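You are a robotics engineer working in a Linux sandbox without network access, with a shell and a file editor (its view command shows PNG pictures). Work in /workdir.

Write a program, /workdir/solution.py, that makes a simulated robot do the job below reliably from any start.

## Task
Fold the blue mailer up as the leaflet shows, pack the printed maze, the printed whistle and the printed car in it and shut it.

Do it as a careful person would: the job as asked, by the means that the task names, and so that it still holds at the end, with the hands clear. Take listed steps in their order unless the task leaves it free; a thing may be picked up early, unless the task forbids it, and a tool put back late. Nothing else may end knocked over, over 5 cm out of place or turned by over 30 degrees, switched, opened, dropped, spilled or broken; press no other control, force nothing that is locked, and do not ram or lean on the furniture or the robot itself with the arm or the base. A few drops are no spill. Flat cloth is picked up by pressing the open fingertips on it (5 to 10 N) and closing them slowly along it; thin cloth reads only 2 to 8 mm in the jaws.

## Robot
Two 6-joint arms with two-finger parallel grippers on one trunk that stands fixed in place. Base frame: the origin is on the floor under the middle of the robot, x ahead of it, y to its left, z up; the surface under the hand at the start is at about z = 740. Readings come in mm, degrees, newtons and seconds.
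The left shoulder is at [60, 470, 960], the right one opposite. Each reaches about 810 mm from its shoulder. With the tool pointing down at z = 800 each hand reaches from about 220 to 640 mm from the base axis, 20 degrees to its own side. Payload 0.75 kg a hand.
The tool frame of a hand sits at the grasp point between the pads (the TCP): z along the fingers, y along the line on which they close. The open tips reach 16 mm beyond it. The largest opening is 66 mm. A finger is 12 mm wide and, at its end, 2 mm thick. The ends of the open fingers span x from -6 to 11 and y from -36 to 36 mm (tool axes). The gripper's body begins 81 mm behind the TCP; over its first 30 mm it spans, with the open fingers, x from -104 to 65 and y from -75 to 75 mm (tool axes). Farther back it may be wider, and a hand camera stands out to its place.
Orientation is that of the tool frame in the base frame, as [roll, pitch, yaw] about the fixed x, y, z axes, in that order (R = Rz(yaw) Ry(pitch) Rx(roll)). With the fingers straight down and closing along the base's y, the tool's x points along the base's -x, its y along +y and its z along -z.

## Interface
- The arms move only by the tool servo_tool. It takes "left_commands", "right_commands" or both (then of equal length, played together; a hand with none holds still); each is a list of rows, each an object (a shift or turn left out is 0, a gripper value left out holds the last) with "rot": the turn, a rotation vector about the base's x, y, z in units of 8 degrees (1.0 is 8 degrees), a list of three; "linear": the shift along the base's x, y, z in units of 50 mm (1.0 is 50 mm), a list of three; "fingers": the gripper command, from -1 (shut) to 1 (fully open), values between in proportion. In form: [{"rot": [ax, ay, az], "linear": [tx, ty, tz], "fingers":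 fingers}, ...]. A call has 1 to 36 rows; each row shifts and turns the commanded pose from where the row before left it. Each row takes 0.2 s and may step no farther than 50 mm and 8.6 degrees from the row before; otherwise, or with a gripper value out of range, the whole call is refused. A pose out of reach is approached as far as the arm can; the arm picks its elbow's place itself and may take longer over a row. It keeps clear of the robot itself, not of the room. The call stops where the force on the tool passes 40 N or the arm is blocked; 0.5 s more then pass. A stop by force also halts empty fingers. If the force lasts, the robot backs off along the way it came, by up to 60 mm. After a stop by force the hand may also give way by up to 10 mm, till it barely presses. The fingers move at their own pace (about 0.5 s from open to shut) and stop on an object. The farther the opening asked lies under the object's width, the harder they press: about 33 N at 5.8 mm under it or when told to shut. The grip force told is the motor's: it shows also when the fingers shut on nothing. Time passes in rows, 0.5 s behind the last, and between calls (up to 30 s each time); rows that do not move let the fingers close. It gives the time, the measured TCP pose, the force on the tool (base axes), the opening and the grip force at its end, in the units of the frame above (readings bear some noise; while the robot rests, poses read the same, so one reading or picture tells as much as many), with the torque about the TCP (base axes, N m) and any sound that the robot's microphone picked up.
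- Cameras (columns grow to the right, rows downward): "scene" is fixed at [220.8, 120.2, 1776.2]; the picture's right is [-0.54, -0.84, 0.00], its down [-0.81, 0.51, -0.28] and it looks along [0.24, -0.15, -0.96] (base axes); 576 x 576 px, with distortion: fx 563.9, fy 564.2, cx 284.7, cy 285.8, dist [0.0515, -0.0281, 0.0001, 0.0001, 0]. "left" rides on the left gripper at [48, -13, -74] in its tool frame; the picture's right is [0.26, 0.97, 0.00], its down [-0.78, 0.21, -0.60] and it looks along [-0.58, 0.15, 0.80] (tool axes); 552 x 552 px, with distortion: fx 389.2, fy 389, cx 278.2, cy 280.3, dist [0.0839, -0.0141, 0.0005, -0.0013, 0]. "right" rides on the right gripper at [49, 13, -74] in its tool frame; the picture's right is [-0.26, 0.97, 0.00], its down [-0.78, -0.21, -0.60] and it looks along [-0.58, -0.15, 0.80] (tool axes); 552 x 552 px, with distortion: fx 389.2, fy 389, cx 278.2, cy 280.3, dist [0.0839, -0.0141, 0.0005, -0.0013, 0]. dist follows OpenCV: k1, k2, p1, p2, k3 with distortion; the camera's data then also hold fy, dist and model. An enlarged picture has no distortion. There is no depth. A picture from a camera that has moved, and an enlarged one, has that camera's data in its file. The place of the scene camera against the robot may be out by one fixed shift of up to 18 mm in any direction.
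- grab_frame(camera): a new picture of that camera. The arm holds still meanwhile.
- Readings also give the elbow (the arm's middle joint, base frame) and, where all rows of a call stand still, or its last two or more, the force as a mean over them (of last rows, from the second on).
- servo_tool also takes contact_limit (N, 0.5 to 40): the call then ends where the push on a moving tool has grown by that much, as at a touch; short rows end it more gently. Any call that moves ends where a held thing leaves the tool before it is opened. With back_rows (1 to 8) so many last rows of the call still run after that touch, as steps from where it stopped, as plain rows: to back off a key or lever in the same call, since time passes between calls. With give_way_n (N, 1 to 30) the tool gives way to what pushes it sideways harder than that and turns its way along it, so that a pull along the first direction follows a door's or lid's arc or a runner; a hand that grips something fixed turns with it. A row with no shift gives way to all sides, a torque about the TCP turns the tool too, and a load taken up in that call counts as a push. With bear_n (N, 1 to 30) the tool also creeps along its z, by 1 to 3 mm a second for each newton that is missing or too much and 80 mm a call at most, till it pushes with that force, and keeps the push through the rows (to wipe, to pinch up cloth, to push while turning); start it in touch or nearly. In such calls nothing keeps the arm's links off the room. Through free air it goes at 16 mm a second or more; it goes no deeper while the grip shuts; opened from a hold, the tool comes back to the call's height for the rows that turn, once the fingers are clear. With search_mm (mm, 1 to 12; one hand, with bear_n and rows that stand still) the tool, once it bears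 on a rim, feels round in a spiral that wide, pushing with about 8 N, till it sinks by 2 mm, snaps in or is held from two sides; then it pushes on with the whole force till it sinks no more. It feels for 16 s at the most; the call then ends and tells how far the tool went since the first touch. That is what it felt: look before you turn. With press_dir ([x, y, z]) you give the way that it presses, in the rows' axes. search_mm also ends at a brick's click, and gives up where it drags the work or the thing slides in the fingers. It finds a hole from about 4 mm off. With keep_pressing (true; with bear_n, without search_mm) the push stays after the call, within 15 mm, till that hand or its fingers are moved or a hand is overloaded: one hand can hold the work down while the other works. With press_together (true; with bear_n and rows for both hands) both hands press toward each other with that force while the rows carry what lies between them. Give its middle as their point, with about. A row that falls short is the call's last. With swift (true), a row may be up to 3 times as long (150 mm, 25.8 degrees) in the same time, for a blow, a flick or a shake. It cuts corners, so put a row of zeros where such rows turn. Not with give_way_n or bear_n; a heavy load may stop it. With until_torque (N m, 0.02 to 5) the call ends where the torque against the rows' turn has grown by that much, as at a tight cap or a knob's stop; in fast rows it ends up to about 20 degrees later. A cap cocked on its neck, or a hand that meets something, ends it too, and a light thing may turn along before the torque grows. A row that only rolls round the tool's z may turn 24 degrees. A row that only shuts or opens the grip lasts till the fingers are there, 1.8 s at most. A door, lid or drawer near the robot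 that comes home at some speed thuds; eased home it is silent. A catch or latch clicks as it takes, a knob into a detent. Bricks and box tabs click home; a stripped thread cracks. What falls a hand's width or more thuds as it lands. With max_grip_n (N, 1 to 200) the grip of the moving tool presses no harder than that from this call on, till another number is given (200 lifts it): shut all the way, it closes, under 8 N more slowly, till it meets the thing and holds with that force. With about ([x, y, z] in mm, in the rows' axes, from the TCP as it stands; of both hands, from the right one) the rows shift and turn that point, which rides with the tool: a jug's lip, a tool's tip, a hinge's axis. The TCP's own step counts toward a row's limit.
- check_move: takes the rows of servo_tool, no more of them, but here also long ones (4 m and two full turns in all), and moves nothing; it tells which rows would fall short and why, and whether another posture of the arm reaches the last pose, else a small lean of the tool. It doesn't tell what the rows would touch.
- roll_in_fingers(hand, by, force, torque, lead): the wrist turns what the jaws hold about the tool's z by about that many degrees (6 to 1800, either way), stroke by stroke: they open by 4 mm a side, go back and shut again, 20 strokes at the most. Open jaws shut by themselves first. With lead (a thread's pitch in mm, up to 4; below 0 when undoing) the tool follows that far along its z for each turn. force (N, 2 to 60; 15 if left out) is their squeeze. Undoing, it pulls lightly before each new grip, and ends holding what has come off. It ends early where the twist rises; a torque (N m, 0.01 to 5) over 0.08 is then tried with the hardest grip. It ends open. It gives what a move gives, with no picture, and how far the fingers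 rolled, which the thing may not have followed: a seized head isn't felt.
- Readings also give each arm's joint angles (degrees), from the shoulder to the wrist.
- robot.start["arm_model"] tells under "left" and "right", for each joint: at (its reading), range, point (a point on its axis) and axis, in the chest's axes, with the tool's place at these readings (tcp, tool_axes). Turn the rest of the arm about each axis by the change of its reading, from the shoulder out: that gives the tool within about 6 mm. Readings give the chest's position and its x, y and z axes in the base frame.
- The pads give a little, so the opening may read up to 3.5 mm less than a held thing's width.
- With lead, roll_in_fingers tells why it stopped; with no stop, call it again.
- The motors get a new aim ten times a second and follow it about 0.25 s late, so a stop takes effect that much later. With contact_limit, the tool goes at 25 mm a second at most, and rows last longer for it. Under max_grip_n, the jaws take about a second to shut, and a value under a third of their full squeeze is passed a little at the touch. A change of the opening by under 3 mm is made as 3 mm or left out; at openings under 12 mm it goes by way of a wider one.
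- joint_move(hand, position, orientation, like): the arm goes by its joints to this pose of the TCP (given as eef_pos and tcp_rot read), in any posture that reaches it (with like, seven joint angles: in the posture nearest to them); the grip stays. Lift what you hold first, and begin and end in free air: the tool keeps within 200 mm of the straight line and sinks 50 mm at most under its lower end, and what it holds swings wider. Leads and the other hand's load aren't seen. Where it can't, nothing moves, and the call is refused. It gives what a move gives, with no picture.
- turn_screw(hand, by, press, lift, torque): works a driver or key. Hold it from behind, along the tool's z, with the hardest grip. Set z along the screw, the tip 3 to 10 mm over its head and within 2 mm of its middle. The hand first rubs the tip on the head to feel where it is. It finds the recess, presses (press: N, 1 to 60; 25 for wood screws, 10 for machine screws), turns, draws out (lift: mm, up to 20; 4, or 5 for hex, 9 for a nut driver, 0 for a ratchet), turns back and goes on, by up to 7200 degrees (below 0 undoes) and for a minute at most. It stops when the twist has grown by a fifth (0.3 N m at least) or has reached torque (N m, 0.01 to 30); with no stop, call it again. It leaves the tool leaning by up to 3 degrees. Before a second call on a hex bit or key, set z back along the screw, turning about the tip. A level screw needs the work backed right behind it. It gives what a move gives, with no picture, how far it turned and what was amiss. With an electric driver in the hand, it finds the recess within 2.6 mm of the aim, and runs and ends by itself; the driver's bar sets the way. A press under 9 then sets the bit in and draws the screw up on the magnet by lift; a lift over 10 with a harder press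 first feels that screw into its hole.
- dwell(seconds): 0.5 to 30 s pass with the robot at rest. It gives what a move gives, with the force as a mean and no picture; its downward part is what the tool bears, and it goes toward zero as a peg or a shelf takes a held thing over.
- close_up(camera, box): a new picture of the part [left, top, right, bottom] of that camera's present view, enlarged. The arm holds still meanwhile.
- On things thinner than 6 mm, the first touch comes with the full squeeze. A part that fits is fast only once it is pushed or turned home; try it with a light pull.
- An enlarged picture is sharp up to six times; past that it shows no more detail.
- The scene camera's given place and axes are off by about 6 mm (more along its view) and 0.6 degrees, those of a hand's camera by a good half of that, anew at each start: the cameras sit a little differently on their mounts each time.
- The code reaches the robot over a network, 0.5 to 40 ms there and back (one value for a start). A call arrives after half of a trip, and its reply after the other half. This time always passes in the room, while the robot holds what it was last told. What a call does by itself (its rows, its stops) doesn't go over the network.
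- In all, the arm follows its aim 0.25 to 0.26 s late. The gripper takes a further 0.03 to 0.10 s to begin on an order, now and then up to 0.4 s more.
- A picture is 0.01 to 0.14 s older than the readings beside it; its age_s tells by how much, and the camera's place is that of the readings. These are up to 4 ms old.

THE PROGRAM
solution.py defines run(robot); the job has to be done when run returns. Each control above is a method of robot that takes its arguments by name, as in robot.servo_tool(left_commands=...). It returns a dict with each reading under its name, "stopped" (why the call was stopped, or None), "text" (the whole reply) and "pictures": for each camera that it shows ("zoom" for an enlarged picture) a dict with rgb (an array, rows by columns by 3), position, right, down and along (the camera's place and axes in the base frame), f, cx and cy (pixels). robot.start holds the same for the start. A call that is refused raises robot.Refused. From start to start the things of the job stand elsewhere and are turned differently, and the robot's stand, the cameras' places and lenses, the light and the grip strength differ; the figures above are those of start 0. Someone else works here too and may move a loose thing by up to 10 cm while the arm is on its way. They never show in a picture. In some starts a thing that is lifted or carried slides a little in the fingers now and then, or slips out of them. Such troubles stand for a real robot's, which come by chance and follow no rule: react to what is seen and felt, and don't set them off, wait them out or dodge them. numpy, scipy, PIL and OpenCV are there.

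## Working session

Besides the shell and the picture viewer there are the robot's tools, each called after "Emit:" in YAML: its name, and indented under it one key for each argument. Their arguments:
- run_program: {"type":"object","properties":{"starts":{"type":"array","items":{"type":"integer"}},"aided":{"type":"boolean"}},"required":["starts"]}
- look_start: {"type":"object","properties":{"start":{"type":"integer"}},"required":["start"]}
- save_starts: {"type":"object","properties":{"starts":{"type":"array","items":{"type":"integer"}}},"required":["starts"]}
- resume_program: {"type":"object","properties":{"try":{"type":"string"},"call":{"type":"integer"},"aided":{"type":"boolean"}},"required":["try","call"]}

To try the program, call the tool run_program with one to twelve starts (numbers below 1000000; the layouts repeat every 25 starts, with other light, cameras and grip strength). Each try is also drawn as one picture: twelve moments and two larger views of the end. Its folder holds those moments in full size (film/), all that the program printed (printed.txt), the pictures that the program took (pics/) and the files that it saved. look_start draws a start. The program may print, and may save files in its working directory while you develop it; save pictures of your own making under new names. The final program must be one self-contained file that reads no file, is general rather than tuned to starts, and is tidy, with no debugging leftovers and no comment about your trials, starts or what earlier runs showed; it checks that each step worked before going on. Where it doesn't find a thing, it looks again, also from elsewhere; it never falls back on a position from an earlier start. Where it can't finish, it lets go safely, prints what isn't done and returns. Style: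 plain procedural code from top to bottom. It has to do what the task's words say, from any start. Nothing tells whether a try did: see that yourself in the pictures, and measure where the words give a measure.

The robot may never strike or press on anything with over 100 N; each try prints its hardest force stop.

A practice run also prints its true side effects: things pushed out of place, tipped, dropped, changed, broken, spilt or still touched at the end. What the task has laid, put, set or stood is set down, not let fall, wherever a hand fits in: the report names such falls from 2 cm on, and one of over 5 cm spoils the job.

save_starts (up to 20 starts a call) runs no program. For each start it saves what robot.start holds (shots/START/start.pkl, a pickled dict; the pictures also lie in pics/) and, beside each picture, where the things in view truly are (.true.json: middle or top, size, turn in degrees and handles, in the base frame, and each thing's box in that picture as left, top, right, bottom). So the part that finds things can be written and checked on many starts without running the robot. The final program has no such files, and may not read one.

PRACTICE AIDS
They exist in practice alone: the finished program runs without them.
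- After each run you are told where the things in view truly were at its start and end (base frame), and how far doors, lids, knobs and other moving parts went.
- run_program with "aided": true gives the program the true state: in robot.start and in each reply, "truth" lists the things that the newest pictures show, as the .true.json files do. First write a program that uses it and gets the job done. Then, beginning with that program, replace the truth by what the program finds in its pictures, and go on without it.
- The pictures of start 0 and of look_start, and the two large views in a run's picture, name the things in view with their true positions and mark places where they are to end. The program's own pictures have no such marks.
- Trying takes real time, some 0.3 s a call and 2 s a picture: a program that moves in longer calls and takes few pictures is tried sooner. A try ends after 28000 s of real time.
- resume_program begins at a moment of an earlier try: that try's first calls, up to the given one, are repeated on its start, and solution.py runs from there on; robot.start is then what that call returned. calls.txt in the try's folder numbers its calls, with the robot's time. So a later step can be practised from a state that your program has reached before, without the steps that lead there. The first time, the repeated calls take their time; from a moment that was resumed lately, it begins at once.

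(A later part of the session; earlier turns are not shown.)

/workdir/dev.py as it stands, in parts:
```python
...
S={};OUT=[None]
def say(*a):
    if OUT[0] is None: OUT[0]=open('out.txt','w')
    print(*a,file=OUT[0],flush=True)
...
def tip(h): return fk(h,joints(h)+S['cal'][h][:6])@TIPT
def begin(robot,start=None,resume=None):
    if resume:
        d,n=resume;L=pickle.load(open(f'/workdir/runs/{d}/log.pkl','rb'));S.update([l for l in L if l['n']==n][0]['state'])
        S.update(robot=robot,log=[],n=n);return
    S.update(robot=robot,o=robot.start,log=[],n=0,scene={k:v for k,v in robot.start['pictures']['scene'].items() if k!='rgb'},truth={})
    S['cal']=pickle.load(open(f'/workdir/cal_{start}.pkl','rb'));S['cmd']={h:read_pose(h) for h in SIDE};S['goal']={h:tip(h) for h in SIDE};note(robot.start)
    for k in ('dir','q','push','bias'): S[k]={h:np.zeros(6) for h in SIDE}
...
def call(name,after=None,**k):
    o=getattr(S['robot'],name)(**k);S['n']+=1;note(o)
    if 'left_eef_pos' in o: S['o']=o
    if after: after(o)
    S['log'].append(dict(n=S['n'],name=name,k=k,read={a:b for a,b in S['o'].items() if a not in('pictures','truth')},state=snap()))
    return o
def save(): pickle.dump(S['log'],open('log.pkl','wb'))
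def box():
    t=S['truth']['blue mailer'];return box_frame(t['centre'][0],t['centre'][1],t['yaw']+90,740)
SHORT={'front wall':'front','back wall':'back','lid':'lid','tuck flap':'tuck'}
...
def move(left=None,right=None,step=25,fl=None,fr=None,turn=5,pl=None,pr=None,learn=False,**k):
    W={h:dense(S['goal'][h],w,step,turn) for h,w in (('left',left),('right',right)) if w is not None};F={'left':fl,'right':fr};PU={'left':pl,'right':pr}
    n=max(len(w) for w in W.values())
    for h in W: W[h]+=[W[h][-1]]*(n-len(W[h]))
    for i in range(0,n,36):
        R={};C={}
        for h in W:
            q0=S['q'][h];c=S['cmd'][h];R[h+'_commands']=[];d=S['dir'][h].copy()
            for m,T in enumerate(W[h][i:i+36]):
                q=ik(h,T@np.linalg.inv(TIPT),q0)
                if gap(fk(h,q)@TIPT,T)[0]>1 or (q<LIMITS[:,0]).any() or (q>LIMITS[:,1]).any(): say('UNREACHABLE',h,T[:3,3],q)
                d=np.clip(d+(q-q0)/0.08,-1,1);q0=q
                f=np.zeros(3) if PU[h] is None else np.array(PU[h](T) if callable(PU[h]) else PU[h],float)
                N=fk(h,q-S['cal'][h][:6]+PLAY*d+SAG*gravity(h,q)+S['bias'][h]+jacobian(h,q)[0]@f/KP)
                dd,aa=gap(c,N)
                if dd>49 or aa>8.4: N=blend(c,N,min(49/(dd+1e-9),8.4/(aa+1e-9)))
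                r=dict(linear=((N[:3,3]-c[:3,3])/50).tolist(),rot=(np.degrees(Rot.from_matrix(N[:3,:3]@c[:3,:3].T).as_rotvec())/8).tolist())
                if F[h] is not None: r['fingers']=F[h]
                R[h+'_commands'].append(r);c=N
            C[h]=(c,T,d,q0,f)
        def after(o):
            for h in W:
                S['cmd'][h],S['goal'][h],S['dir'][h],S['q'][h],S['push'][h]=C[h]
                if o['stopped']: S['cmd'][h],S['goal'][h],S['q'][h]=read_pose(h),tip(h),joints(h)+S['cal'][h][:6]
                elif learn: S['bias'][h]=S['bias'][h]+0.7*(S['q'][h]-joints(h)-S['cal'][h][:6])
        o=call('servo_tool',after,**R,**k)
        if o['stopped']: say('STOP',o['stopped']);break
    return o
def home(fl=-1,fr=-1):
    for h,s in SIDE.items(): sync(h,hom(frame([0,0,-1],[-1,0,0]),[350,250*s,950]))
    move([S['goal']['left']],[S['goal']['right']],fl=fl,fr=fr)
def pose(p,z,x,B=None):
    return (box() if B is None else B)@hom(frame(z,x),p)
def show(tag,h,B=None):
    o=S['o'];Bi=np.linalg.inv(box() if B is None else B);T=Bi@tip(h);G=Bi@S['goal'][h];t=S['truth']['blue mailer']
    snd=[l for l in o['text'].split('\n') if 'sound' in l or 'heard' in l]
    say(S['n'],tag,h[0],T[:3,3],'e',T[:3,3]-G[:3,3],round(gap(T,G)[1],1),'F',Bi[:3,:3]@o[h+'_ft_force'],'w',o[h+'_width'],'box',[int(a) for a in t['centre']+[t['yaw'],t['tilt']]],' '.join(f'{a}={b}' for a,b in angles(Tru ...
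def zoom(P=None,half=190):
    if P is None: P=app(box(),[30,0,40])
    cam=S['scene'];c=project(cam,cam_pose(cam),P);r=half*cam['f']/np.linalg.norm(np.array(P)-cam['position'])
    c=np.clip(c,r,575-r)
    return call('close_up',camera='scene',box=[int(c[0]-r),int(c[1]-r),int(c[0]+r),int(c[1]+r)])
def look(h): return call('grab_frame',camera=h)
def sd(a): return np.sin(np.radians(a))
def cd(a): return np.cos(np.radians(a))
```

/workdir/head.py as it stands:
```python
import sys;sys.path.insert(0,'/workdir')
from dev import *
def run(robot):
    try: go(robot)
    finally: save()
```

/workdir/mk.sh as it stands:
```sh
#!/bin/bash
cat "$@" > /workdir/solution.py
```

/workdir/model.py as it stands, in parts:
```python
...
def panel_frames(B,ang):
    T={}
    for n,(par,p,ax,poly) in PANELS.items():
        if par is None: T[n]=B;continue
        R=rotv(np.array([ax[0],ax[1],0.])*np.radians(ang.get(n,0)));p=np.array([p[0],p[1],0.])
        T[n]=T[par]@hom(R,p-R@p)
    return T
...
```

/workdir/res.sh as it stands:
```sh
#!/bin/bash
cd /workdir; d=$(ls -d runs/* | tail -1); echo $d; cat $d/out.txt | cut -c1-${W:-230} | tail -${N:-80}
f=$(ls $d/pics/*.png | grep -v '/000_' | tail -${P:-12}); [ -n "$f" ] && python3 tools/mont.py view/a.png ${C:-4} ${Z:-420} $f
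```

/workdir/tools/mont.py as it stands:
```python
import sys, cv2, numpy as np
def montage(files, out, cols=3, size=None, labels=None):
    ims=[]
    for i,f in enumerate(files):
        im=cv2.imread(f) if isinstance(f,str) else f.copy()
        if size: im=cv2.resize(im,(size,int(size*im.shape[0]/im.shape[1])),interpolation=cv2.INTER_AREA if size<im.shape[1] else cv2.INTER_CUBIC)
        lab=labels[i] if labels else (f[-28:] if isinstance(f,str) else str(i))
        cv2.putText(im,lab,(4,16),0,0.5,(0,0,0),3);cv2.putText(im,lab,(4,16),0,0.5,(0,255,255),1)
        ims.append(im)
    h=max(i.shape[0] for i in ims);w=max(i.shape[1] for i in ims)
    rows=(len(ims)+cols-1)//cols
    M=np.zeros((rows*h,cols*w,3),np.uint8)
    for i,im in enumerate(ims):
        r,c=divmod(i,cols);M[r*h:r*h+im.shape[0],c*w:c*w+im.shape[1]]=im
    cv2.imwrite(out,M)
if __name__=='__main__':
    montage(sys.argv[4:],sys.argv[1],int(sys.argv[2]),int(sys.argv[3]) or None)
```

Emit:
run_program:
  starts: [3]
  aided: true

```text
start 3: the program ran to its end; ended at 62 s after 61 calls; force stops 0; side effects: order box is still touched; picture: runs/012_start3/film.png
truly, at the start (base frame, mm): blue mailer middle [325.0, -43.0, 741.0], turned -85.0 degrees; printed maze middle [397.0, 268.0, 748.0], turned -177.0 degrees; blue mailer inside top [329.0, -43.0, 743.0], turned -85.0 degrees; printed whistle middle [603.0, 107.0, 748.0], turned -79.0 degrees; printed car middle [510.0, 215.0, 749.0], turned -163.0 degrees; blue mailer back wall middle [417.0, -36.0, 741.0], turned to -0.0 degrees (shut 90.0, open 0.0); blue mailer right outer wall middle [336.0, -169.0, 741.0], turned to -0.0 degrees (shut 90.0, open 0.0); blue mailer front wall middle [234.0, -51.0,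 741.0], turned to 0.0 degrees (shut 90.0, open 0.0); blue mailer right back ear middle [425.0, -152.0, 741.0], turned to 0.0 degrees (shut 90.0, open 0.0); blue mailer left outer wall middle [315.0, 82.0, 741.0], turned to -0.0 degrees (shut 90.0, open 0.0); blue mailer right wall top middle [339.0, -205.0, 741.0], turned to 0.0 degrees (shut 90.0, open 0.0); blue mailer left back ear middle [406.0, 80.0, 741.0], turned to 0.0 degrees (shut 90.0, open 0.0); blue mailer right front ear middle [245.0, -167.0, 741.0], turned to -0.0 degrees (shut 90.0, open 0.0); blue mailer lid middle [506.0, -29.0, 741.0], turned to -0.0 degrees (shut 90.0, open 0.0); blue mailer left front ear middle [226.0, 65.0, 741.0], turned to -0.0 degrees (shut 90.0, open 0.0); blue mailer right lid wing middle [515.0, -134.0, 741.0], turned to 0.0 degrees (shut 90.0, open 0.0)
truly, at the end (base frame, mm): blue mailer middle [325.0, -43.0, 741.0], turned -85.0 degrees; printed maze middle [397.0, 268.0, 748.0], turned -177.0 degrees; blue mailer inside top [329.0, -42.0, 743.0], turned -85.0 degrees; printed whistle middle [603.0, 107.0, 748.0], turned -79.0 degrees; printed car middle [510.0, 215.0, 749.0], turned -163.0 degrees; blue mailer left outer wall middle [315.0, 83.0, 741.0], turned to 0.0 degrees (shut 90.0, open 0.0); blue mailer right inner wall middle [342.0, -239.0, 742.0], turned to 0.3 degrees (shut 90.0, open 0.0); blue mailer front wall middle [234.0, -50.0, 741.0], turned to 0.0 degrees (shut 90.0, open 0.0); blue mailer back wall middle [417.0, -35.0, 741.0], turned to 0.0 degrees (shut 90.0, open 0.0); blue mailer left front ear middle [226.0, 66.0, 742.0], turned to 0.0 degrees (shut 90.0, open 0.0); blue mailer right wall top middle [339.0, -204.0, 742.0], turned to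 0.3 degrees (shut 90.0, open 0.0); blue mailer left back ear middle [405.0, 81.0, 742.0], turned to 0.0 degrees (shut 90.0, open 0.0); blue mailer left wall top middle [312.0, 119.0, 742.0], turned to -0.0 degrees (shut 90.0, open 0.0); blue mailer right outer wall middle [336.0, -168.0, 742.0], turned to 0.2 degrees (shut 90.0, open 0.0); blue mailer left inner wall middle [309.0, 154.0, 742.0], turned to -0.0 degrees (shut 90.0, open 0.0); blue mailer right front ear middle [245.0, -166.0, 742.0], turned to 0.0 degrees (shut 90.0, open 0.0)
truly, parts that move: blue mailer back wall turns from 90 (shut) to 0 (open) degrees: -0 at the start, -0 to -0 on the way, 0 at the end; blue mailer right outer wall turns from 90 (shut) to 0 (open) degrees: -0 at the start, -0 to 11.3 on the way, 0.2 at the end; blue mailer front wall turns from 90 (shut) to 0 (open) degrees: 0 at the start, 0 to 0 on the way, 0 at the end; blue mailer right back ear turns from 90 (shut) to 0 (open) degrees: 0 at the start, 0 to 0 on the way, 0 at the end; blue mailer left outer wall turns from 90 (shut) to 0 (open) degrees: -0 at the start, -0 to -0 on the way, 0 at the end; blue mailer right wall top turns from 90 (shut) to 0 (open) degrees: 0 at the start, -0.1 to 12.3 on the way, 0.3 at the end; blue mailer left back ear turns from 90 (shut) to 0 (open) degrees: 0 at the start, 0 to 0 on the way, 0 at the end; blue mailer right front ear turns from 90 (shut) to 0 (open) degrees: -0 at the start, -0 to -0 on the way, 0 at the end
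```

```bash
cd /workdir && C=3 ./res.sh
```

```text
runs/012_start3
7 touch l [-0.5 39.   1.2] e [-0.5 -1.  -0.8] 0.2 F [ 1.1 -2.2 14.3] w 0.0 box [325, -43, 741, -85, 0] 
20 down3 [  -2.4 -238.4    1.7] F [ 0.9 -0.1  3.3] [325.0, -43.0, 741.0] {'outer wall': 0.0, 'wall top': -0.0, 'inner wall': -0.0}
20 down0 [  -2.4 -238.     1.1] F [-1.6 -3.2 11. ] [325.0, -43.0, 741.0] {'outer wall': 0.0, 'wall top': -0.0, 'inner wall': -0.0}
20 down-2 [  -2.3 -238.     1. ] F [-8.4 -6.6 20.6] [325.0, -43.0, 741.0] {'outer wall': 0.0, 'wall top': -0.0, 'inner wall': -0.0}
20 in-232 [   0.1 -232.2    3.3] F [ 0.7 -0.7 -3.9] [325.0, -43.0, 741.0] {'outer wall': 0.0, 'wall top': -0.0, 'inner wall': -0.0}
20 in-229 [   0.3 -230.     2.2] F [-6.3 -3.   2.5] [325.0, -43.0, 741.0] {'outer wall': 0.0, 'wall top': -0.0, 'inner wall': -0.0}
20 in-226 [  -0.  -229.2    1.2] F [-7.3 -9.4 13. ] [325.0, -43.0, 741.0] {'outer wall': 0.0, 'wall top': -0.0, 'inner wall': -0.0}
20 in-223 [   0.1 -228.9    1.1] F [-12.5 -13.   17.4] [325.0, -43.0, 741.0] {'outer wall': 0.0, 'wall top': -0.0, 'inner wall': -0.0}
20 in-220 [   0.9 -227.     1.4] F [-11.2 -14.8  17. ] [325.0, -43.0, 741.0] {'outer wall': 0.0, 'wall top': -0.0, 'inner wall': -0.0}
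20 up2 [   1.  -226.8    1.7] F [-0.7 -9.6 -6.2] [325.0, -43.0, 741.0] {'outer wall': 0.0, 'wall top': -0.0, 'inner wall': -0.0}
20 up5 [   1.  -226.7    4.3] F [ 0.6 -8.8 -6.5] [325.0, -43.0, 741.0] {'outer wall': 1.2, 'wall top': -0.0, 'inner wall': -0.0}
20 up10 [   0.9 -226.6    8.6] F [-0.6 -9.2 -6.3] [325.0, -43.0, 741.0] {'outer wall': 1.9, 'wall top': 1.2, 'inner wall': 1.0}
20 up20 [   1.2 -225.2   19.6] F [-2.9 -7.9 -6.2] [325.0, -43.0, 741.0] {'outer wall': 1.9, 'wall top': 5.9, 'inner wall': 5.8}
20 up35 [   1.1 -220.    35.6] F [-1.  -7.1 -5.3] [325.0, -43.0, 741.0] {'outer wall': 2.9, 'wall top': 12.3, 'inner wall': 12.0}
20 off [  -1.4 -254.    39.3] F [ 6.8  3.  -5.4] [325.0, -43.0, 741.0] {'outer wall': 0.3, 'wall top': -0.1, 'inner wall': 0.1}
45 down3 [   0.1 -237.4    2.3] F [-6.1 -0.8  5.2] [325.0, -43.0, 741.0] {'outer wall': 0.3, 'wall top': -0.1, 'inner wall': 0.1}
45 down0 [   0.6 -237.6    1.6] F [-13.6  -6.2  19.7] [325.0, -43.0, 741.0] {'outer wall': 0.3, 'wall top': -0.1, 'inner wall': 0.1}
45 down-2 [   0.7 -237.6    1.6] F [-13.4  -8.   20. ] [325.0, -43.0, 741.0] {'outer wall': 0.3, 'wall top': -0.1, 'inner wall': 0.0}
45 in-232 [   2.1 -233.1    2.5] F [-2.4 -1.8 -4.7] [325.0, -43.0, 741.0] {'outer wall': 0.3, 'wall top': -0.1, 'inner wall': 0.0}
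45 in-229 [   4.3 -229.6    2.7] F [-1.9 -1.1 -0.9] [325.0, -43.0, 741.0] {'outer wall': 0.3, 'wall top': -0.1, 'inner wall': 0.0}
45 in-226 [   5.  -228.     2.6] F [-3.  -2.1  0.6] [325.0, -43.0, 741.0] {'outer wall': 0.2, 'wall top': -0.1, 'inner wall': 0.0}
45 in-223 [   5.9 -227.6    2.5] F [-2.9 -6.4  3.8] [325.0, -43.0, 741.0] {'outer wall': 0.2, 'wall top': -0.1, 'inner wall': 0.0}
45 in-220 [   6.4 -227.1    2.2] F [ -4.  -14.2  14.5] [325.0, -43.0, 741.0] {'outer wall': 0.1, 'wall top': -0.1, 'inner wall': 0.0}
45 up2 [   4.1 -227.2    2.6] F [ 0.9 -8.9 -5.3] [325.0, -43.0, 741.0] {'outer wall': 0.1, 'wall top': -0.1, 'inner wall': 0.0}
45 up5 [   2.7 -226.8    4.1] F [ 7.4 -8.8 -8.1] [325.0, -43.0, 741.0] {'outer wall': 0.5, 'wall top': 0.1, 'inner wall': 0.0}
45 up10 [  -0.6 -224.    10.4] F [ 3.9  0.3 -7.4] [325.0, -43.0, 741.0] {'outer wall': -0.0, 'wall top': 1.1, 'inner wall': 1.1}
45 up20 [  -3.  -220.2   20.8] F [ 2.8  0.5 -5.8] [325.0, -43.0, 741.0] {'outer wall': -0.0, 'wall top': 1.1, 'inner wall': 1.1}
45 up35 [  -3.6 -216.4   35.6] F [ 3.4  0.4 -7. ] [325.0, -43.0, 741.0] {'outer wall': 0.0, 'wall top': 1.1, 'inner wall': 1.1}
45 off [  -0.1 -254.6   40.8] F [ 7.2  1.9 -5.8] [325.0, -43.0, 741.0] {'outer wall': 0.0, 'wall top': 1.1, 'inner wall': 1.1}
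60 down3 [   0.6 -236.9    2.2] F [-6.6 -0.6  7.7] [325.0, -43.0, 741.0] {'outer wall': 0.0, 'wall top': 1.1, 'inner wall': 1.1}
60 down0 [   0.6 -237.2    1.5] F [-11.6  -3.5  15.3] [325.0, -43.0, 741.0] {'outer wall': 0.0, 'wall top': 1.1, 'inner wall': 1.1}
60 down-2 [   0.7 -237.3    1.2] F [-10.4  -3.5  20.1] [325.0, -43.0, 741.0] {'outer wall': 0.0, 'wall top': 1.1, 'inner wall': 1.1}
60 in-232 [   1.9 -235.     2.2] F [ 5.2 -3.7 -4.1] [325.0, -43.0, 741.0] {'outer wall': 0.0, 'wall top': 1.0, 'inner wall': 1.1}
60 in-229 [   1.8 -232.9    2.1] F [ 3.  -4.8 -2.9] [325.0, -43.0, 741.0] {'outer wall': 0.0, 'wall top': 1.0, 'inner wall': 1.1}
60 in-226 [   0.9 -228.5    2.4] F [ 4.1 -1.6 -5. ] [325.0, -43.0, 741.0] {'outer wall': 0.0, 'wall top': 1.0, 'inner wall': 1.1}
60 in-223 [   0.8 -225.7    2.2] F [ 2.  -2.1 -2.6] [325.0, -43.0, 741.0] {'outer wall': 0.6, 'wall top': 1.0, 'inner wall': 1.1}
60 in-220 [   0.6 -222.     2.5] F [-0.  -1.4 -1.2] [325.0, -43.0, 741.0] {'outer wall': 1.5, 'wall top': 1.0, 'inner wall': 1.1}
60 up2 [  -0.4 -221.5    2.7] F [ 3.6  0.2 -5.9] [325.0, -43.0, 741.0] {'outer wall': 1.7, 'wall top': 1.0, 'inner wall': 1.1}
60 up5 [  -0.4 -221.6    5.1] F [ 6.1 -0.  -9.4] [325.0, -43.0, 741.0] {'outer wall': 2.8, 'wall top': 1.1, 'inner wall': 1.1}
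60 up10 [  -1.8 -219.3   11.5] F [ 4.4 -0.3 -7.5] [325.0, -43.0, 741.0] {'outer wall': 4.7, 'wall top': 2.2, 'inner wall': 1.9}
60 up20 [  -0.9 -219.2   21.2] F [ 6.  -1.1 -8.6] [325.0, -43.0, 741.0] {'outer wall': 7.5, 'wall top': 3.5, 'inner wall': 3.0}
60 up35 [  -1.1 -216.7   35.6] F [ 6.  -0.  -8.6] [325.0, -43.0, 741.0] {'outer wall': 11.3, 'wall top': 5.7, 'inner wall': 5.0}
60 off [  -0.4 -255.3   41.3] F [-2.2  1.1 -5.9] [325.0, -43.0, 741.0] {'outer wall': 0.2, 'wall top': 0.3, 'inner wall': 0.3}
```

```bash
cd /workdir && cat >> dev.py <<'EOF'
def ang(): return {b:S['truth']['blue mailer '+a]['now'] for a,b in SHORT.items() if 'blue mailer '+a in S['truth']}
def pan(name,a,B=None):
    return panel_frames((box() if B is None else B)@hom(np.eye(3),[0,0,1.5]),a)[name]
def shift(x=0,y=0,z=0): return hom(np.eye(3),[x,y,z])
def lower(T,w=66): return T@shift(y=np.sign(T[2,1])*w/2)
EOF
cat > exp/e8.py <<'EOF'
def go(robot):
    begin(robot,3);B=box();home();R=B[:3,:3]
    zl=[0,-sd(25),-cd(25)];x=[-1,0,0]
    move([pose([0,70,80],zl,x)],fl=-1)
    move([pose([0,70,12],zl,x)],step=12)
    move([pose([0,70,2],zl,x)],step=3)
    move([pose([0,70,2],zl,x)],pl=[0,0,-14]);show('touch','left')
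    tilt=60;zr=[0,sd(tilt),-cd(tilt)]
    P=lambda v,z:lower(pose([0,v,z],zr,x,B))
    move(right=[P(-236,60)],fr=1);move(right=[P(-236,8)],step=12);move(right=[P(-236,1)],step=3);show('down','right')
    for v in (-229,-223,-217,-210,-200):
        move(right=[P(v,1)],step=2);show('in%d'%v,'right')
    look('right')
    G=lambda a,d=0:pose([0,-205-d,0],[0,1,0],x,pan('innerR',a,B))
    move(right=[lower(G(dict(outerR=30)),60)],step=10);show('up','right')
    move(right=[G(dict(outerR=30))],step=10,fr=-1);show('grip','right')
    a0=30
    for a in (45,70,90,110,130,150):
        move(right=[G(dict(outerR=t)) for t in np.linspace(a0,a,8)],step=12);show('fold%d'%a,'right');zoom()
        move(right=[S['goal']['right']],fr=1);show('open','right')
        move(right=[G(dict(outerR=a),45)],step=20);show('free','right');call('dwell',seconds=3);show('later','right')
        A={k:v for k,v in ang().items() if k[-1]=='R'};a0=A['outerR']
        if a0<20:
            move(right=[G(dict(outerR=30),60)]);move(right=[P(-245,20)]);move(right=[P(-236,1)],step=5);move(right=[P(-200,1)],step=5)
            move(right=[lower(G(dict(outerR=30)),60)],step=10);move(right=[G(dict(outerR=30))],step=10,fr=-1);a0=30
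        else:
            move(right=[G(A,45)]);move(right=[G(A)],step=15);move(right=[G(A)],fr=-1)
        show('regrip','right')
EOF
./mk.sh head.py exp/e8.py
```

```text
(no output)
```

Emit:
run_program:
  starts: [3]
  aided: true

```text
start 3: the program ran to its end; ended at 156 s after 85 calls; force stops 4, the hardest at 44 N; side effects: none; picture: runs/013_start3/film.png
truly, at the start (base frame, mm): blue mailer middle [325.0, -43.0, 741.0], turned -85.0 degrees; printed maze middle [397.0, 268.0, 748.0], turned -177.0 degrees; blue mailer inside top [329.0, -43.0, 743.0], turned -85.0 degrees; printed whistle middle [603.0, 107.0, 748.0], turned -79.0 degrees; printed car middle [510.0, 215.0, 749.0], turned -163.0 degrees; blue mailer back wall middle [417.0, -36.0, 741.0], turned to -0.0 degrees (shut 90.0, open 0.0); blue mailer right outer wall middle [336.0, -169.0, 741.0], turned to -0.0 degrees (shut 90.0, open 0.0); blue mailer front wall middle [234.0, -51.0, 741.0], turned to 0.0 degrees (shut 90.0, open 0.0); blue mailer right back ear middle [425.0, -152.0, 741.0], turned to 0.0 degrees (shut 90.0, open 0.0); blue mailer left outer wall middle [315.0, 82.0, 741.0], turned to -0.0 degrees (shut 90.0, open 0.0); blue mailer right wall top middle [339.0, -205.0, 741.0], turned to 0.0 degrees (shut 90.0, open 0.0); blue mailer left back ear middle [406.0, 80.0, 741.0], turned to 0.0 degrees (shut 90.0, open 0.0); blue mailer right front ear middle [245.0, -167.0, 741.0], turned to -0.0 degrees (shut 90.0, open 0.0); blue mailer lid middle [506.0, -29.0, 741.0], turned to -0.0 degrees (shut 90.0, open 0.0); blue mailer left front ear middle [226.0, 65.0, 741.0], turned to -0.0 degrees (shut 90.0, open 0.0); blue mailer right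 lid wing middle [515.0, -134.0, 741.0], turned to 0.0 degrees (shut 90.0, open 0.0)
truly, at the end (base frame, mm): blue mailer middle [344.0, -3.0, 741.0], turned -85.0 degrees; printed maze middle [397.0, 268.0, 748.0], turned -177.0 degrees; blue mailer inside top [348.0, -2.0, 743.0], turned -85.0 degrees; printed whistle middle [607.0, 114.0, 748.0], turned -56.0 degrees; printed car middle [510.0, 215.0, 749.0], turned -163.0 degrees; blue mailer left outer wall middle [332.0, 123.0, 742.0], turned to 0.3 degrees (shut 90.0, open 0.0); blue mailer right inner wall middle [362.0, -199.0, 742.0], turned to -0.0 degrees (shut 90.0, open 0.0); blue mailer front wall middle [253.0, -11.0, 742.0], turned to 0.2 degrees (shut 90.0, open 0.0); blue mailer left front ear middle [243.0, 105.0, 742.0], turned to 0.0 degrees (shut 90.0, open 0.0); blue mailer right wall top middle [358.0, -164.0, 742.0], turned to -0.1 degrees (shut 90.0, open 0.0); blue mailer left wall top middle [329.0, 159.0, 742.0], turned to 0.2 degrees (shut 90.0, open 0.0); blue mailer back wall middle [435.0, 6.0, 742.0], turned to 0.0 degrees (shut 90.0, open 0.0); blue mailer left back ear middle [423.0, 121.0, 742.0], turned to 0.0 degrees (shut 90.0, open 0.0); blue mailer right outer wall middle [355.0, -128.0, 742.0], turned to 0.1 degrees (shut 90.0, open 0.0); blue mailer left inner wall middle [325.0, 194.0, 742.0], turned to 0.1 degrees (shut 90.0, open 0.0); blue mailer right front ear middle [264.0, -127.0, 742.0], turned to 0.1 degrees (shut 90.0, open 0.0)
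truly, parts that move: blue mailer back wall turns from 90 (shut) to 0 (open) degrees: -0 at the start, -0 to -0 on the way, 0 at the end; blue mailer right outer wall turns from 90 (shut) to 0 (open) degrees: -0 at the start, -0 to 0.1 on the way, 0.1 at the end; blue mailer front wall turns from 90 (shut) to 0 (open) degrees: 0 at the start, 0 to 0.2 on the way, 0.2 at the end; blue mailer right back ear turns from 90 (shut) to 0 (open) degrees: 0 at the start, 0 to 0 on the way, 0 at the end; blue mailer left outer wall turns from 90 (shut) to 0 (open) degrees: -0 at the start, -0 to 0.4 on the way, 0.3 at the end; blue mailer right wall top turns from 90 (shut) to 0 (open) degrees: 0 at the start, -0.1 to 0.1 on the way, -0.1 at the end; blue mailer left back ear turns from 90 (shut) to 0 (open) degrees: 0 at the start, 0 to 0 on the way, 0 at the end; blue mailer right front ear turns from 90 (shut) to 0 (open) degrees: -0 at the start, -0 to 0.1 on the way, 0.1 at the end
```

```bash
cd /workdir && C=4 ./res.sh
```

```text
runs/013_start3
7 touch l [-0.2 68.7  1.1] e [-0.2 -1.3 -0.9] 0.3 F [ 1.9 -2.  14.2] w 0.0 box [325, -43, 741, -85, 0] 
10 down r [   1.6 -221.3   30.3] e [ 1.6 -1.8  0.8] 0.4 F [-8.9 -4.2 12.2] w 65.4 box [325, -43, 741, -85, 0] 
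11 in-229 r [   4.9 -217.6   30.5] e [ 4.9 -5.1  1. ] 1.1 F [-7.6 -8.5 12.9] w 65.4 box [325, -43, 741, -85, 0] 
12 in-223 r [   6.  -213.4   30.6] e [ 6.  -6.9  1. ] 1.5 F [ -4.7 -12.4  14.1] w 65.0 box [325, -43, 741, -85, 0] 
13 in-217 r [   7.9 -212.5   30.2] e [  9.  -11.1   0.7] 2.0 F [ -4.  -18.4  16.5] w 64.8 box [326, -42, 741, -85, 0] 
14 in-210 r [  11.1 -211.9   30.2] e [ 12.4 -15.5   0.6] 2.7 F [ -5.6 -26.5  18.9] w 65.0 box [326, -40, 741, -85, 0] 
STOP stopped in row 5 (right hand): the force on the tool passed its limit at 40 N (the readings are from after the stop); the commanded pose is now the measured one
15 in-200 r [  11.  -213.2   30.5] e [0. 0. 0.] 0.0 F [ 1.2 -2.3  3.8] w 65.4 box [328, -36, 741, -84, 0] 
17 up r [  -3.6 -180.2   87.4] e [3.1 0.4 4. ] 0.8 F [ 7.2  0.2 -7.5] w 65.9 box [328, -37, 741, -84, 0] 
18 grip r [  -3.1 -194.8   61.5] e [3.8 0.8 4.1] 1.1 F [-4.8 -0.1  3.9] w 0.0 box [328, -37, 741, -84, 0] 
19 fold45 r [  -2.6 -177.7   86.2] e [4.  0.2 5.7] 0.9 F [-0.8 -1.2 -6.2] w 0.0 box [328, -37, 741, -84, 0] 
21 open r [  -2.2 -177.5   86.3] e [4.4 0.4 5.7] 1.1 F [-0.4 -0.3 -5.8] w 65.9 box [328, -37, 741, -84, 0] 
22 free r [  -6.2 -208.7  118.1] e [0.9 1.  5.8] 1.1 F [ 8.1  1.3 -5. ] w 65.9 box [328, -37, 741, -84, 0] 
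23 later r [  -7.  -209.4  118.3] e [0.1 0.3 6. ] 1.0 F [ 5.6  1.4 -5. ] w 65.9 box [328, -37, 741, -84, 0] 
29 regrip r [  -3.6 -217.    62.4] e [3.9 1.5 5. ] 0.7 F [-5.8  0.4  4.2] w 0.0 box [330, -14, 742, -85, 0] 
30 fold70 r [  -5.3 -159.1  111.1] e [2.2 0.8 4.5] 0.7 F [-6.8 -5.5  0.2] w 0.0 box [330, -14, 742, -85, 0] 
32 open r [  -5.3 -158.8  111.1] e [2.3 1.1 4.5] 0.8 F [-4.3 -3.4  1.5] w 65.9 box [330, -14, 742, -85, 0] 
33 free r [  -4.1 -173.2  154.5] e [3.4 2.1 5.7] 0.9 F [-0.4 -0.1 -5.6] w 65.9 box [330, -14, 742, -85, 0] 
34 later r [  -3.1 -173.5  156.7] e [4.4 1.8 7.9] 1.0 F [ 1.7  1.3 -5.1] w 65.9 box [330, -14, 742, -85, 0] 
40 regrip r [  -5.2 -216.4   63.4] e [2.3 2.  6. ] 0.9 F [-6.3 -0.2  3.9] w 0.0 box [330, -14, 741, -85, 0] 
41 fold90 r [  -4.7 -122.   119.5] e [ 2.9 -0.3  6.2] 0.9 F [-6.1 -7.  -0.8] w 0.0 box [330, -14, 741, -85, 0] 
43 open r [  -4.4 -121.   119.9] e [3.1 0.6 6.6] 0.9 F [-6.6 -7.4  0.2] w 65.9 box [330, -14, 741, -85, 0] 
44 free r [  -4.6 -120.9  162.7] e [3.  0.8 4.4] 0.7 F [-0.8 -0.7 -6.1] w 65.9 box [330, -14, 741, -85, 0] 
45 later r [  -4.3 -120.1  164.9] e [3.2 1.6 6.6] 0.7 F [ 1.3  0.4 -5.3] w 65.9 box [330, -14, 741, -85, 0] 
51 regrip r [  -5.3 -216.1   61.4] e [2.2 2.4 4. ] 0.9 F [-6.  -0.1  4.7] w 0.0 box [330, -14, 741, -85, 0] 
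52 fold110 r [ -6.1 -81.3 113.5] e [1.4 2.1 7. ] 1.2 F [ -6.8 -10.3   0.1] w 0.0 box [330, -14, 741, -85, 0] 
54 open r [ -6.2 -80.9 113.8] e [1.4 2.5 7.3] 0.7 F [-7.3 -9.6  0.3] w 65.9 box [330, -14, 741, -85, 0] 
55 free r [ -6.  -65.8 155.9] e [1.5 2.2 7. ] 1.2 F [ -8.9 -11.5  -1.4] w 65.9 box [330, -14, 741, -85, 0] 
56 later r [ -5.9 -64.9 156.5] e [1.6 3.1 7.6] 1.2 F [ -6.7 -10.4  -1. ] w 65.9 box [330, -14, 741, -85, 0] 
62 regrip r [  -5.2 -216.5   63.3] e [2.3 1.9 5.9] 0.9 F [-6.4 -0.1  3.9] w 0.0 box [330, -14, 741, -85, 0] 
63 fold130 r [ -3.3 -47.6 102.8] e [ 4.2  2.2 15.7] 1.7 F [ -6.9 -13.9   7.1] w 0.0 box [330, -14, 741, -85, 0] 
STOP stopped in row 1 (right hand): the force on the tool passed its limit at 44 N (the readings are from after the stop) (hand on the other arm); the commanded pose is now the measured one
65 open r [  0.4 -69.2 120.1] e [0. 0. 0.] 0.0 F [-4.2 -7.4  4.1] w 64.4 box [339, -7, 741, -85, 0] 
UNREACHABLE right [338.4 -62.4 860.6] [ 64.   70.2  16.  -24.4 127.   49.7]
UNREACHABLE right [331.4 -48.9 861.1] [ 65.1  70.2  16.  -23.7 127.4  51.2]
UNREACHABLE right [324.3 -35.4 861.6] [ 66.2  70.3  16.  -23.  127.8  52.6]
66 free r [ -9.8 -42.2 136.7] e [  7.3 -15.1  15.1] 5.7 F [ -5.1 -13.5  -1.8] w 61.4 box [339, -7, 741, -85, 0] 
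67 later r [ -9.7 -41.6 137.4] e [  7.4 -14.6  15.8] 5.9 F [ -3.3 -13.4  -1.8] w 61.4 box [339, -7, 741, -85, 0] 
UNREACHABLE right [325.4 -47.9 859.9] [ 65.   69.1  16.  -20.4 124.4  52.8]
73 regrip r [  -5.9 -228.5   67.9] e [11.2 -3.9 10.5] 1.9 F [-5.7  1.6  4.8] w 0.0 box [339, -7, 741, -85, 0] 
UNREACHABLE right [326.5 -60.1 823.5] [ 65.5  74.3  16.  -24.5 126.   52.5]
UNREACHABLE right [326.  -54.9 816.9] [ 66.2  76.   16.  -26.7 128.2  52.3]
UNREACHABLE right [325.6 -49.7 810.4] [ 66.9  77.7  16.  -28.9 130.4  51.9]
UNREACHABLE right [325.1 -44.6 803.9] [ 67.5  79.4  16.  -31.2 132.6  51.4]
UNREACHABLE right [324.7 -39.4 797.4] [ 68.1  81.1  16.  -33.6 134.8  50.7]
STOP stopped in row 29 (right hand): the force on the tool passed its limit at 40 N (the readings are from after the stop) (hand on the other arm); the commanded pose is now the measured one
74 fold150 r [-10.1 -62.2 118.3] e [0. 0. 0.] 0.0 F [ -8.8 -15.8   0.3] w 0.0 box [337, -8, 741, -85, 0] 
76 open r [ -9.  -69.2 128.7] e [ 5.4 -4.4 10.4] 0.2 F [7.8 7.2 9.6] w 63.5 box [341, -5, 741, -85, 0] 
UNREACHABLE right [330.2 -56.8 850.6] [ 66.7  73.   16.  -30.5 129.3  53.3]
UNREACHABLE right [327.9 -42.7 843. ] [ 67.5  74.5  16.  -31.1 131.3  52.9]
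UNREACHABLE right [325.7 -28.7 835.3] [ 68.2  76.1  16.  -31.8 133.3  52.3]
UNREACHABLE right [323.5 -14.6 827.6] [ 68.9  77.6  16.  -32.5 135.3  51.6]
UNREACHABLE right [321.3  -0.6 819.9] [ 69.5  79.   16.  -33.4 137.3  50.8]
77 free r [-19.  -72.3 130.7] e [  0.2 -78.4  50.8] 14.8 F [ 7.7 -3.8 15.9] w 63.3 box [341, -5, 741, -85, 0] 
78 later r [-19.3 -72.3 130.8] e [ -0.  -78.4  50.9] 14.7 F [ 5.5 -4.  18.5] w 63.1 box [341, -5, 741, -85, 0] 
UNREACHABLE right [322.3 -12.4 820.2] [ 68.7  77.7  16.  -30.3 134.1  52. ]
UNREACHABLE right [323.4 -24.2 820.5] [ 67.8  76.4  16.  -27.5 130.8  52.9]
UNREACHABLE right [324.4 -36.  820.8] [ 66.8  75.2  16.  -24.9 127.5  53.5]
UNREACHABLE right [325.4 -47.8 821.1] [ 65.7  73.9  16.  -22.4 124.2  53.7]
STOP stopped in row 2 (right hand): the force on the tool passed its limit at 40 N (the readings are from after the stop) (hand on the other arm); the commanded pose is now the measured one
85 regrip r [ -23.7 -222.8   68.9] e [-1.3  5.4 11.5] 1.7 F [-5.7 -0.4  4.8] w 0.0 box [344, -3, 741, -85, 0] 
```

```bash
cd /workdir && python3 - <<'EOF'
s=open('dev.py').read()
s=s.replace("if o['stopped']: say('STOP',o['stopped']);break","if o['stopped']:\n            say('STOP',o['stopped'])\n            if 'contact_limit' not in k: raise Abort()\n            break")
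s=s.replace("def say(*a):","class Abort(Exception): pass\ndef say(*a):")
open('dev.py','w').write(s)
open('head.py','w').write('''import sys;sys.path.insert(0,'/workdir')
from dev import *
def run(robot):
    try: go(robot)
    except Abort: zoom()
    finally: save()
''')
EOF
cat > exp/e9.py <<'EOF'
def go(robot):
    begin(robot,3);B=box();home();R=B[:3,:3]
    zl=[0,-sd(35),-cd(35)];x=[-1,0,0]
    move([pose([0,80,80],zl,x)],fl=-1)
    move([pose([0,80,12],zl,x)],step=12)
    move([pose([0,80,2],zl,x)],step=3)
    move([pose([0,80,2],zl,x)],pl=[0,0,-16]);show('touch','left')
    P=lambda v,z,t:lower(pose([0,v,z],[0,sd(t),-cd(t)],x,B))
    def lift():
        move(right=[P(-236,60,20)],fr=1);move(right=[P(-236,8,20)],step=12);move(right=[P(-236,1.5,20)],step=3)
        move(right=[P(-222,0.5,20)],step=2);show('in','right')
        move(right=[P(-222,12,20)],step=3);show('up','right')
        move(right=[P(-220,25,40)],step=3);show('up','right')
        move(right=[P(-210,35,60)],step=4);show('up','right')
        move(right=[P(-190,45,60)],step=6);show('up','right')
        move(right=[lower(G(dict(outerR=30)),60)],step=10);show('up','right')
        move(right=[G(dict(outerR=30))],step=10,fr=-1);show('grip','right')
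        if S['o']['right_width']<0.5 and ang()['outerR']<15: raise Abort()
    G=lambda a,d=0:pose([0,-205-d,0],[0,1,0],x,pan('innerR',a,B))
    lift();a0=30
    for a in (50,70,90,105):
        move(right=[G(dict(outerR=t)) for t in np.linspace(a0,a,8)],step=12);show('fold%d'%a,'right');zoom()
        move(right=[S['goal']['right']],fr=1);show('open','right')
        move(right=[G(dict(outerR=a),45)],step=20);show('free','right');call('dwell',seconds=3);show('later','right')
        A={k:v for k,v in ang().items() if k[-1]=='R'};a0=A['outerR']
        if a0<20: lift();a0=30
        else:
            move(right=[G(A,45)]);move(right=[G(A)],step=15);move(right=[G(A)],fr=-1)
        show('regrip','right')
EOF
./mk.sh head.py exp/e9.py
```

```text
(no output)
```

Emit:
run_program:
  starts: [3]
  aided: true

```text
start 3: the program ran to its end; ended at 25 s after 18 calls; force stops 0; side effects: order box is still touched; picture: runs/014_start3/film.png
truly, at the start (base frame, mm): blue mailer middle [325.0, -43.0, 741.0], turned -85.0 degrees; printed maze middle [397.0, 268.0, 748.0], turned -177.0 degrees; blue mailer inside top [329.0, -43.0, 743.0], turned -85.0 degrees; printed whistle middle [603.0, 107.0, 748.0], turned -79.0 degrees; printed car middle [510.0, 215.0, 749.0], turned -163.0 degrees; blue mailer back wall middle [417.0, -36.0, 741.0], turned to -0.0 degrees (shut 90.0, open 0.0); blue mailer right outer wall middle [336.0, -169.0, 741.0], turned to -0.0 degrees (shut 90.0, open 0.0); blue mailer front wall middle [234.0, -51.0, 741.0], turned to 0.0 degrees (shut 90.0, open 0.0); blue mailer right back ear middle [425.0, -152.0, 741.0], turned to 0.0 degrees (shut 90.0, open 0.0); blue mailer left outer wall middle [315.0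, 82.0, 741.0], turned to -0.0 degrees (shut 90.0, open 0.0); blue mailer right wall top middle [339.0, -205.0, 741.0], turned to 0.0 degrees (shut 90.0, open 0.0); blue mailer left back ear middle [406.0, 80.0, 741.0], turned to 0.0 degrees (shut 90.0, open 0.0); blue mailer right front ear middle [245.0, -167.0, 741.0], turned to -0.0 degrees (shut 90.0, open 0.0); blue mailer lid middle [506.0, -29.0, 741.0], turned to -0.0 degrees (shut 90.0, open 0.0); blue mailer left front ear middle [226.0, 65.0, 741.0], turned to -0.0 degrees (shut 90.0, open 0.0); blue mailer right lid wing middle [515.0, -134.0, 741.0], turned to 0.0 degrees (shut 90.0, open 0.0)
truly, at the end (base frame, mm): blue mailer middle [325.0, -43.0, 741.0], turned -85.0 degrees; printed maze middle [397.0, 268.0, 748.0], turned -177.0 degrees; blue mailer inside top [329.0, -43.0, 743.0], turned -85.0 degrees; printed whistle middle [603.0, 107.0, 748.0], turned -79.0 degrees; printed car middle [510.0, 215.0, 749.0], turned -163.0 degrees; blue mailer left outer wall middle [315.0, 82.0, 741.0], turned to 0.0 degrees (shut 90.0, open 0.0); blue mailer right inner wall middle [341.0, -240.0, 742.0], turned to 0.3 degrees (shut 90.0, open 0.0); blue mailer right wall top middle [338.0, -205.0, 742.0], turned to 0.2 degrees (shut 90.0, open 0.0); blue mailer left wall top middle [312.0, 118.0, 742.0], turned to -0.0 degrees (shut 90.0, open 0.0); blue mailer left front ear middle [226.0, 65.0, 742.0], turned to 0.0 degrees (shut 90.0, open 0.0); blue mailer left back ear middle [406.0, 80.0, 742.0], turned to 0.0 degrees (shut 90.0, open 0.0); blue mailer right outer wall middle [335.0, -169.0, 741.0], turned to -0.0 degrees (shut 90.0, open 0.0); blue mailer left inner wall middle [309.0, 153.0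, 742.0], turned to -0.0 degrees (shut 90.0, open 0.0); blue mailer front wall middle [234.0, -51.0, 742.0], turned to 0.0 degrees (shut 90.0, open 0.0); blue mailer back wall middle [417.0, -36.0, 741.0], turned to 0.0 degrees (shut 90.0, open 0.0); blue mailer right back ear middle [424.0, -152.0, 742.0], turned to -0.0 degrees (shut 90.0, open 0.0)
truly, parts that move: blue mailer back wall turns from 90 (shut) to 0 (open) degrees: -0 at the start, -0 to -0 on the way, 0 at the end; blue mailer right outer wall turns from 90 (shut) to 0 (open) degrees: -0 at the start, -0 to 2 on the way, -0 at the end; blue mailer front wall turns from 90 (shut) to 0 (open) degrees: 0 at the start, 0 to 0 on the way, 0 at the end; blue mailer right back ear turns from 90 (shut) to 0 (open) degrees: 0 at the start, 0 to 0 on the way, -0 at the end; blue mailer left outer wall turns from 90 (shut) to 0 (open) degrees: -0 at the start, -0 to -0 on the way, 0 at the end; blue mailer right wall top turns from 90 (shut) to 0 (open) degrees: 0 at the start, 0 to 2.5 on the way, 0.2 at the end; blue mailer left back ear turns from 90 (shut) to 0 (open) degrees: 0 at the start, 0 to 0 on the way, 0 at the end; blue mailer right front ear turns from 90 (shut) to 0 (open) degrees: -0 at the start, -0 to -0 on the way, -0 at the end
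```

```bash
cd /workdir && C=4 ./res.sh
```

```text
runs/014_start3
7 touch l [ 0.4 78.6  2.2] e [ 0.4 -1.4  0.2] 0.4 F [-0.1 -1.9 16.7] w 0.0 box [325, -43, 741, -85, 0] 
11 in r [   1.6 -195.8   12.5] e [ 1.6 -4.8  0.7] 0.7 F [ -8.4 -11.5  10.5] w 65.9 box [325, -43, 741, -85, 0] 
12 up r [   1.3 -195.5   22.8] e [ 1.3 -4.6 -0.5] 0.5 F [-1.2 -5.8 -6.5] w 65.9 box [325, -43, 741, -85, 0] outerR=2 topR=2 innerR=2
13 up r [  -2.4 -195.2   44.9] e [-2.4 -0.4 -1.3] 0.6 F [2.4 1.6 2.6] w 65.9 box [325, -43, 741, -85, 0] 
14 up r [  -1.  -193.9   62.6] e [-1.  -0.4 -1. ] 0.3 F [-6.2  0.2  4.2] w 65.9 box [325, -43, 741, -85, 0] 
15 up r [   1.6 -173.7   73.1] e [ 1.6 -0.2 -0.5] 0.4 F [-2.5 -2.1 -6.3] w 65.9 box [325, -43, 741, -85, 0] 
16 up r [   0.9 -174.9   82.6] e [ 0.9  0.1 -0.8] 0.1 F [ 6.9  1.4 -7.3] w 65.9 box [325, -43, 741, -85, 0] 
17 grip r [   0.6 -189.9   56.2] e [ 0.6  0.1 -1.2] 0.1 F [-6.4  0.1  5. ] w 0.0 box [325, -43, 741, -85, 0] 
```

```bash
cd /workdir && cat > exp/e10.py <<'EOF'
def go(robot):
    begin(robot,3);B=box();home();R=B[:3,:3]
    zl=[0,-sd(30),-cd(30)];x=[-1,0,0]
    move([pose([0,70,80],zl,x)],fl=-1)
    move([pose([0,70,12],zl,x)],step=12)
    move([pose([0,70,2],zl,x)],step=3)
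    move([pose([0,70,2],zl,x)],pl=[0,0,-18]);show('touch','left')
    for t,dl in ((20,8),(10,8),(30,8),(20,13),(20,4),(5,5)):
        B=box()
        P=lambda v,z:lower(pose([0,v,z],[0,sd(t),-cd(t)],x,B))
        def rep(tag):
            T=tip('right');p=(np.linalg.inv(B)@T@shift(y=-33*np.sign(T[2,1])))[:3,3];A=ang()
            say(t,dl,tag,p,'F',R.T@S['o']['right_ft_force'],[A[k+'R'] for k in('outer','top','inner')])
        move(right=[P(-238,40)],fr=1);move(right=[P(-236,8)],step=12);move(right=[P(-236,1.5)],step=3)
        move(right=[P(-228+dl,0.5)],step=2);rep('in');z0=0.5
        for z in (6,14,25,40):
            move(right=[P(-228+dl+a*a/200,a) for a in np.linspace(z0,z,5)[1:]],step=4);rep('up');z0=z
        move(right=[P(-250,40)],step=10);rep('off')
EOF
./mk.sh head.py exp/e10.py
```

```text
(no output)
```

Emit:
run_program:
  starts: [3]
  aided: true

```text
start 3: the program ran to its end; ended at 85 s after 61 calls; force stops 0; side effects: order box is still touched; picture: runs/015_start3/film.png
truly, at the start (base frame, mm): blue mailer middle [325.0, -43.0, 741.0], turned -85.0 degrees; printed maze middle [397.0, 268.0, 748.0], turned -177.0 degrees; blue mailer inside top [329.0, -43.0, 743.0], turned -85.0 degrees; printed whistle middle [603.0, 107.0, 748.0], turned -79.0 degrees; printed car middle [510.0, 215.0, 749.0], turned -163.0 degrees; blue mailer back wall middle [417.0, -36.0, 741.0], turned to -0.0 degrees (shut 90.0, open 0.0); blue mailer right outer wall middle [336.0, -169.0, 741.0], turned to -0.0 degrees (shut 90.0, open 0.0); blue mailer front wall middle [234.0, -51.0, 741.0], turned to 0.0 degrees (shut 90.0, open 0.0); blue mailer right back ear middle [425.0, -152.0, 741.0], turned to 0.0 degrees (shut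 90.0, open 0.0); blue mailer left outer wall middle [315.0, 82.0, 741.0], turned to -0.0 degrees (shut 90.0, open 0.0); blue mailer right wall top middle [339.0, -205.0, 741.0], turned to 0.0 degrees (shut 90.0, open 0.0); blue mailer left back ear middle [406.0, 80.0, 741.0], turned to 0.0 degrees (shut 90.0, open 0.0); blue mailer right front ear middle [245.0, -167.0, 741.0], turned to -0.0 degrees (shut 90.0, open 0.0); blue mailer lid middle [506.0, -29.0, 741.0], turned to -0.0 degrees (shut 90.0, open 0.0); blue mailer left front ear middle [226.0, 65.0, 741.0], turned to -0.0 degrees (shut 90.0, open 0.0); blue mailer right lid wing middle [515.0, -134.0, 741.0], turned to 0.0 degrees (shut 90.0, open 0.0)
truly, at the end (base frame, mm): blue mailer middle [326.0, -41.0, 741.0], turned -85.0 degrees; printed maze middle [397.0, 268.0, 748.0], turned -177.0 degrees; blue mailer inside top [330.0, -41.0, 743.0], turned -85.0 degrees; printed whistle middle [603.0, 107.0, 748.0], turned -79.0 degrees; printed car middle [510.0, 215.0, 749.0], turned -163.0 degrees; blue mailer left outer wall middle [314.0, 84.0, 741.0], turned to 0.0 degrees (shut 90.0, open 0.0); blue mailer right inner wall middle [344.0, -237.0, 746.0], turned to 5.1 degrees (shut 90.0, open 0.0); blue mailer right wall top middle [340.0, -203.0, 742.0], turned to 2.4 degrees (shut 90.0, open 0.0); blue mailer left wall top middle [311.0, 120.0, 742.0], turned to -0.0 degrees (shut 90.0, open 0.0); blue mailer left back ear middle [405.0, 82.0, 742.0], turned to 0.0 degrees (shut 90.0, open 0.0); blue mailer left front ear middle [225.0, 66.0, 742.0], turned to 0.0 degrees (shut 90.0, open 0.0); blue mailer right outer wall middle [337.0, -167.0, 741.0], turned to -0.0 degrees (shut 90.0, open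 0.0); blue mailer back wall middle [417.0, -33.0, 741.0], turned to 0.0 degrees (shut 90.0, open 0.0); blue mailer front wall middle [235.0, -50.0, 742.0], turned to 0.0 degrees (shut 90.0, open 0.0); blue mailer left inner wall middle [308.0, 155.0, 742.0], turned to -0.0 degrees (shut 90.0, open 0.0); blue mailer right front ear middle [246.0, -165.0, 742.0], turned to -0.0 degrees (shut 90.0, open 0.0)
truly, parts that move: blue mailer back wall turns from 90 (shut) to 0 (open) degrees: -0 at the start, -0 to -0 on the way, 0 at the end; blue mailer right outer wall turns from 90 (shut) to 0 (open) degrees: -0 at the start, -0 to 10.9 on the way, -0 at the end; blue mailer front wall turns from 90 (shut) to 0 (open) degrees: 0 at the start, 0 to 0 on the way, 0 at the end; blue mailer right back ear turns from 90 (shut) to 0 (open) degrees: 0 at the start, 0 to 0 on the way, -0 at the end; blue mailer left outer wall turns from 90 (shut) to 0 (open) degrees: -0 at the start, -0 to -0 on the way, 0 at the end; blue mailer right wall top turns from 90 (shut) to 0 (open) degrees: 0 at the start, 0 to 16.4 on the way, 2.4 at the end; blue mailer left back ear turns from 90 (shut) to 0 (open) degrees: 0 at the start, 0 to 0 on the way, 0 at the end; blue mailer right front ear turns from 90 (shut) to 0 (open) degrees: -0 at the start, -0 to -0 on the way, -0 at the end
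```

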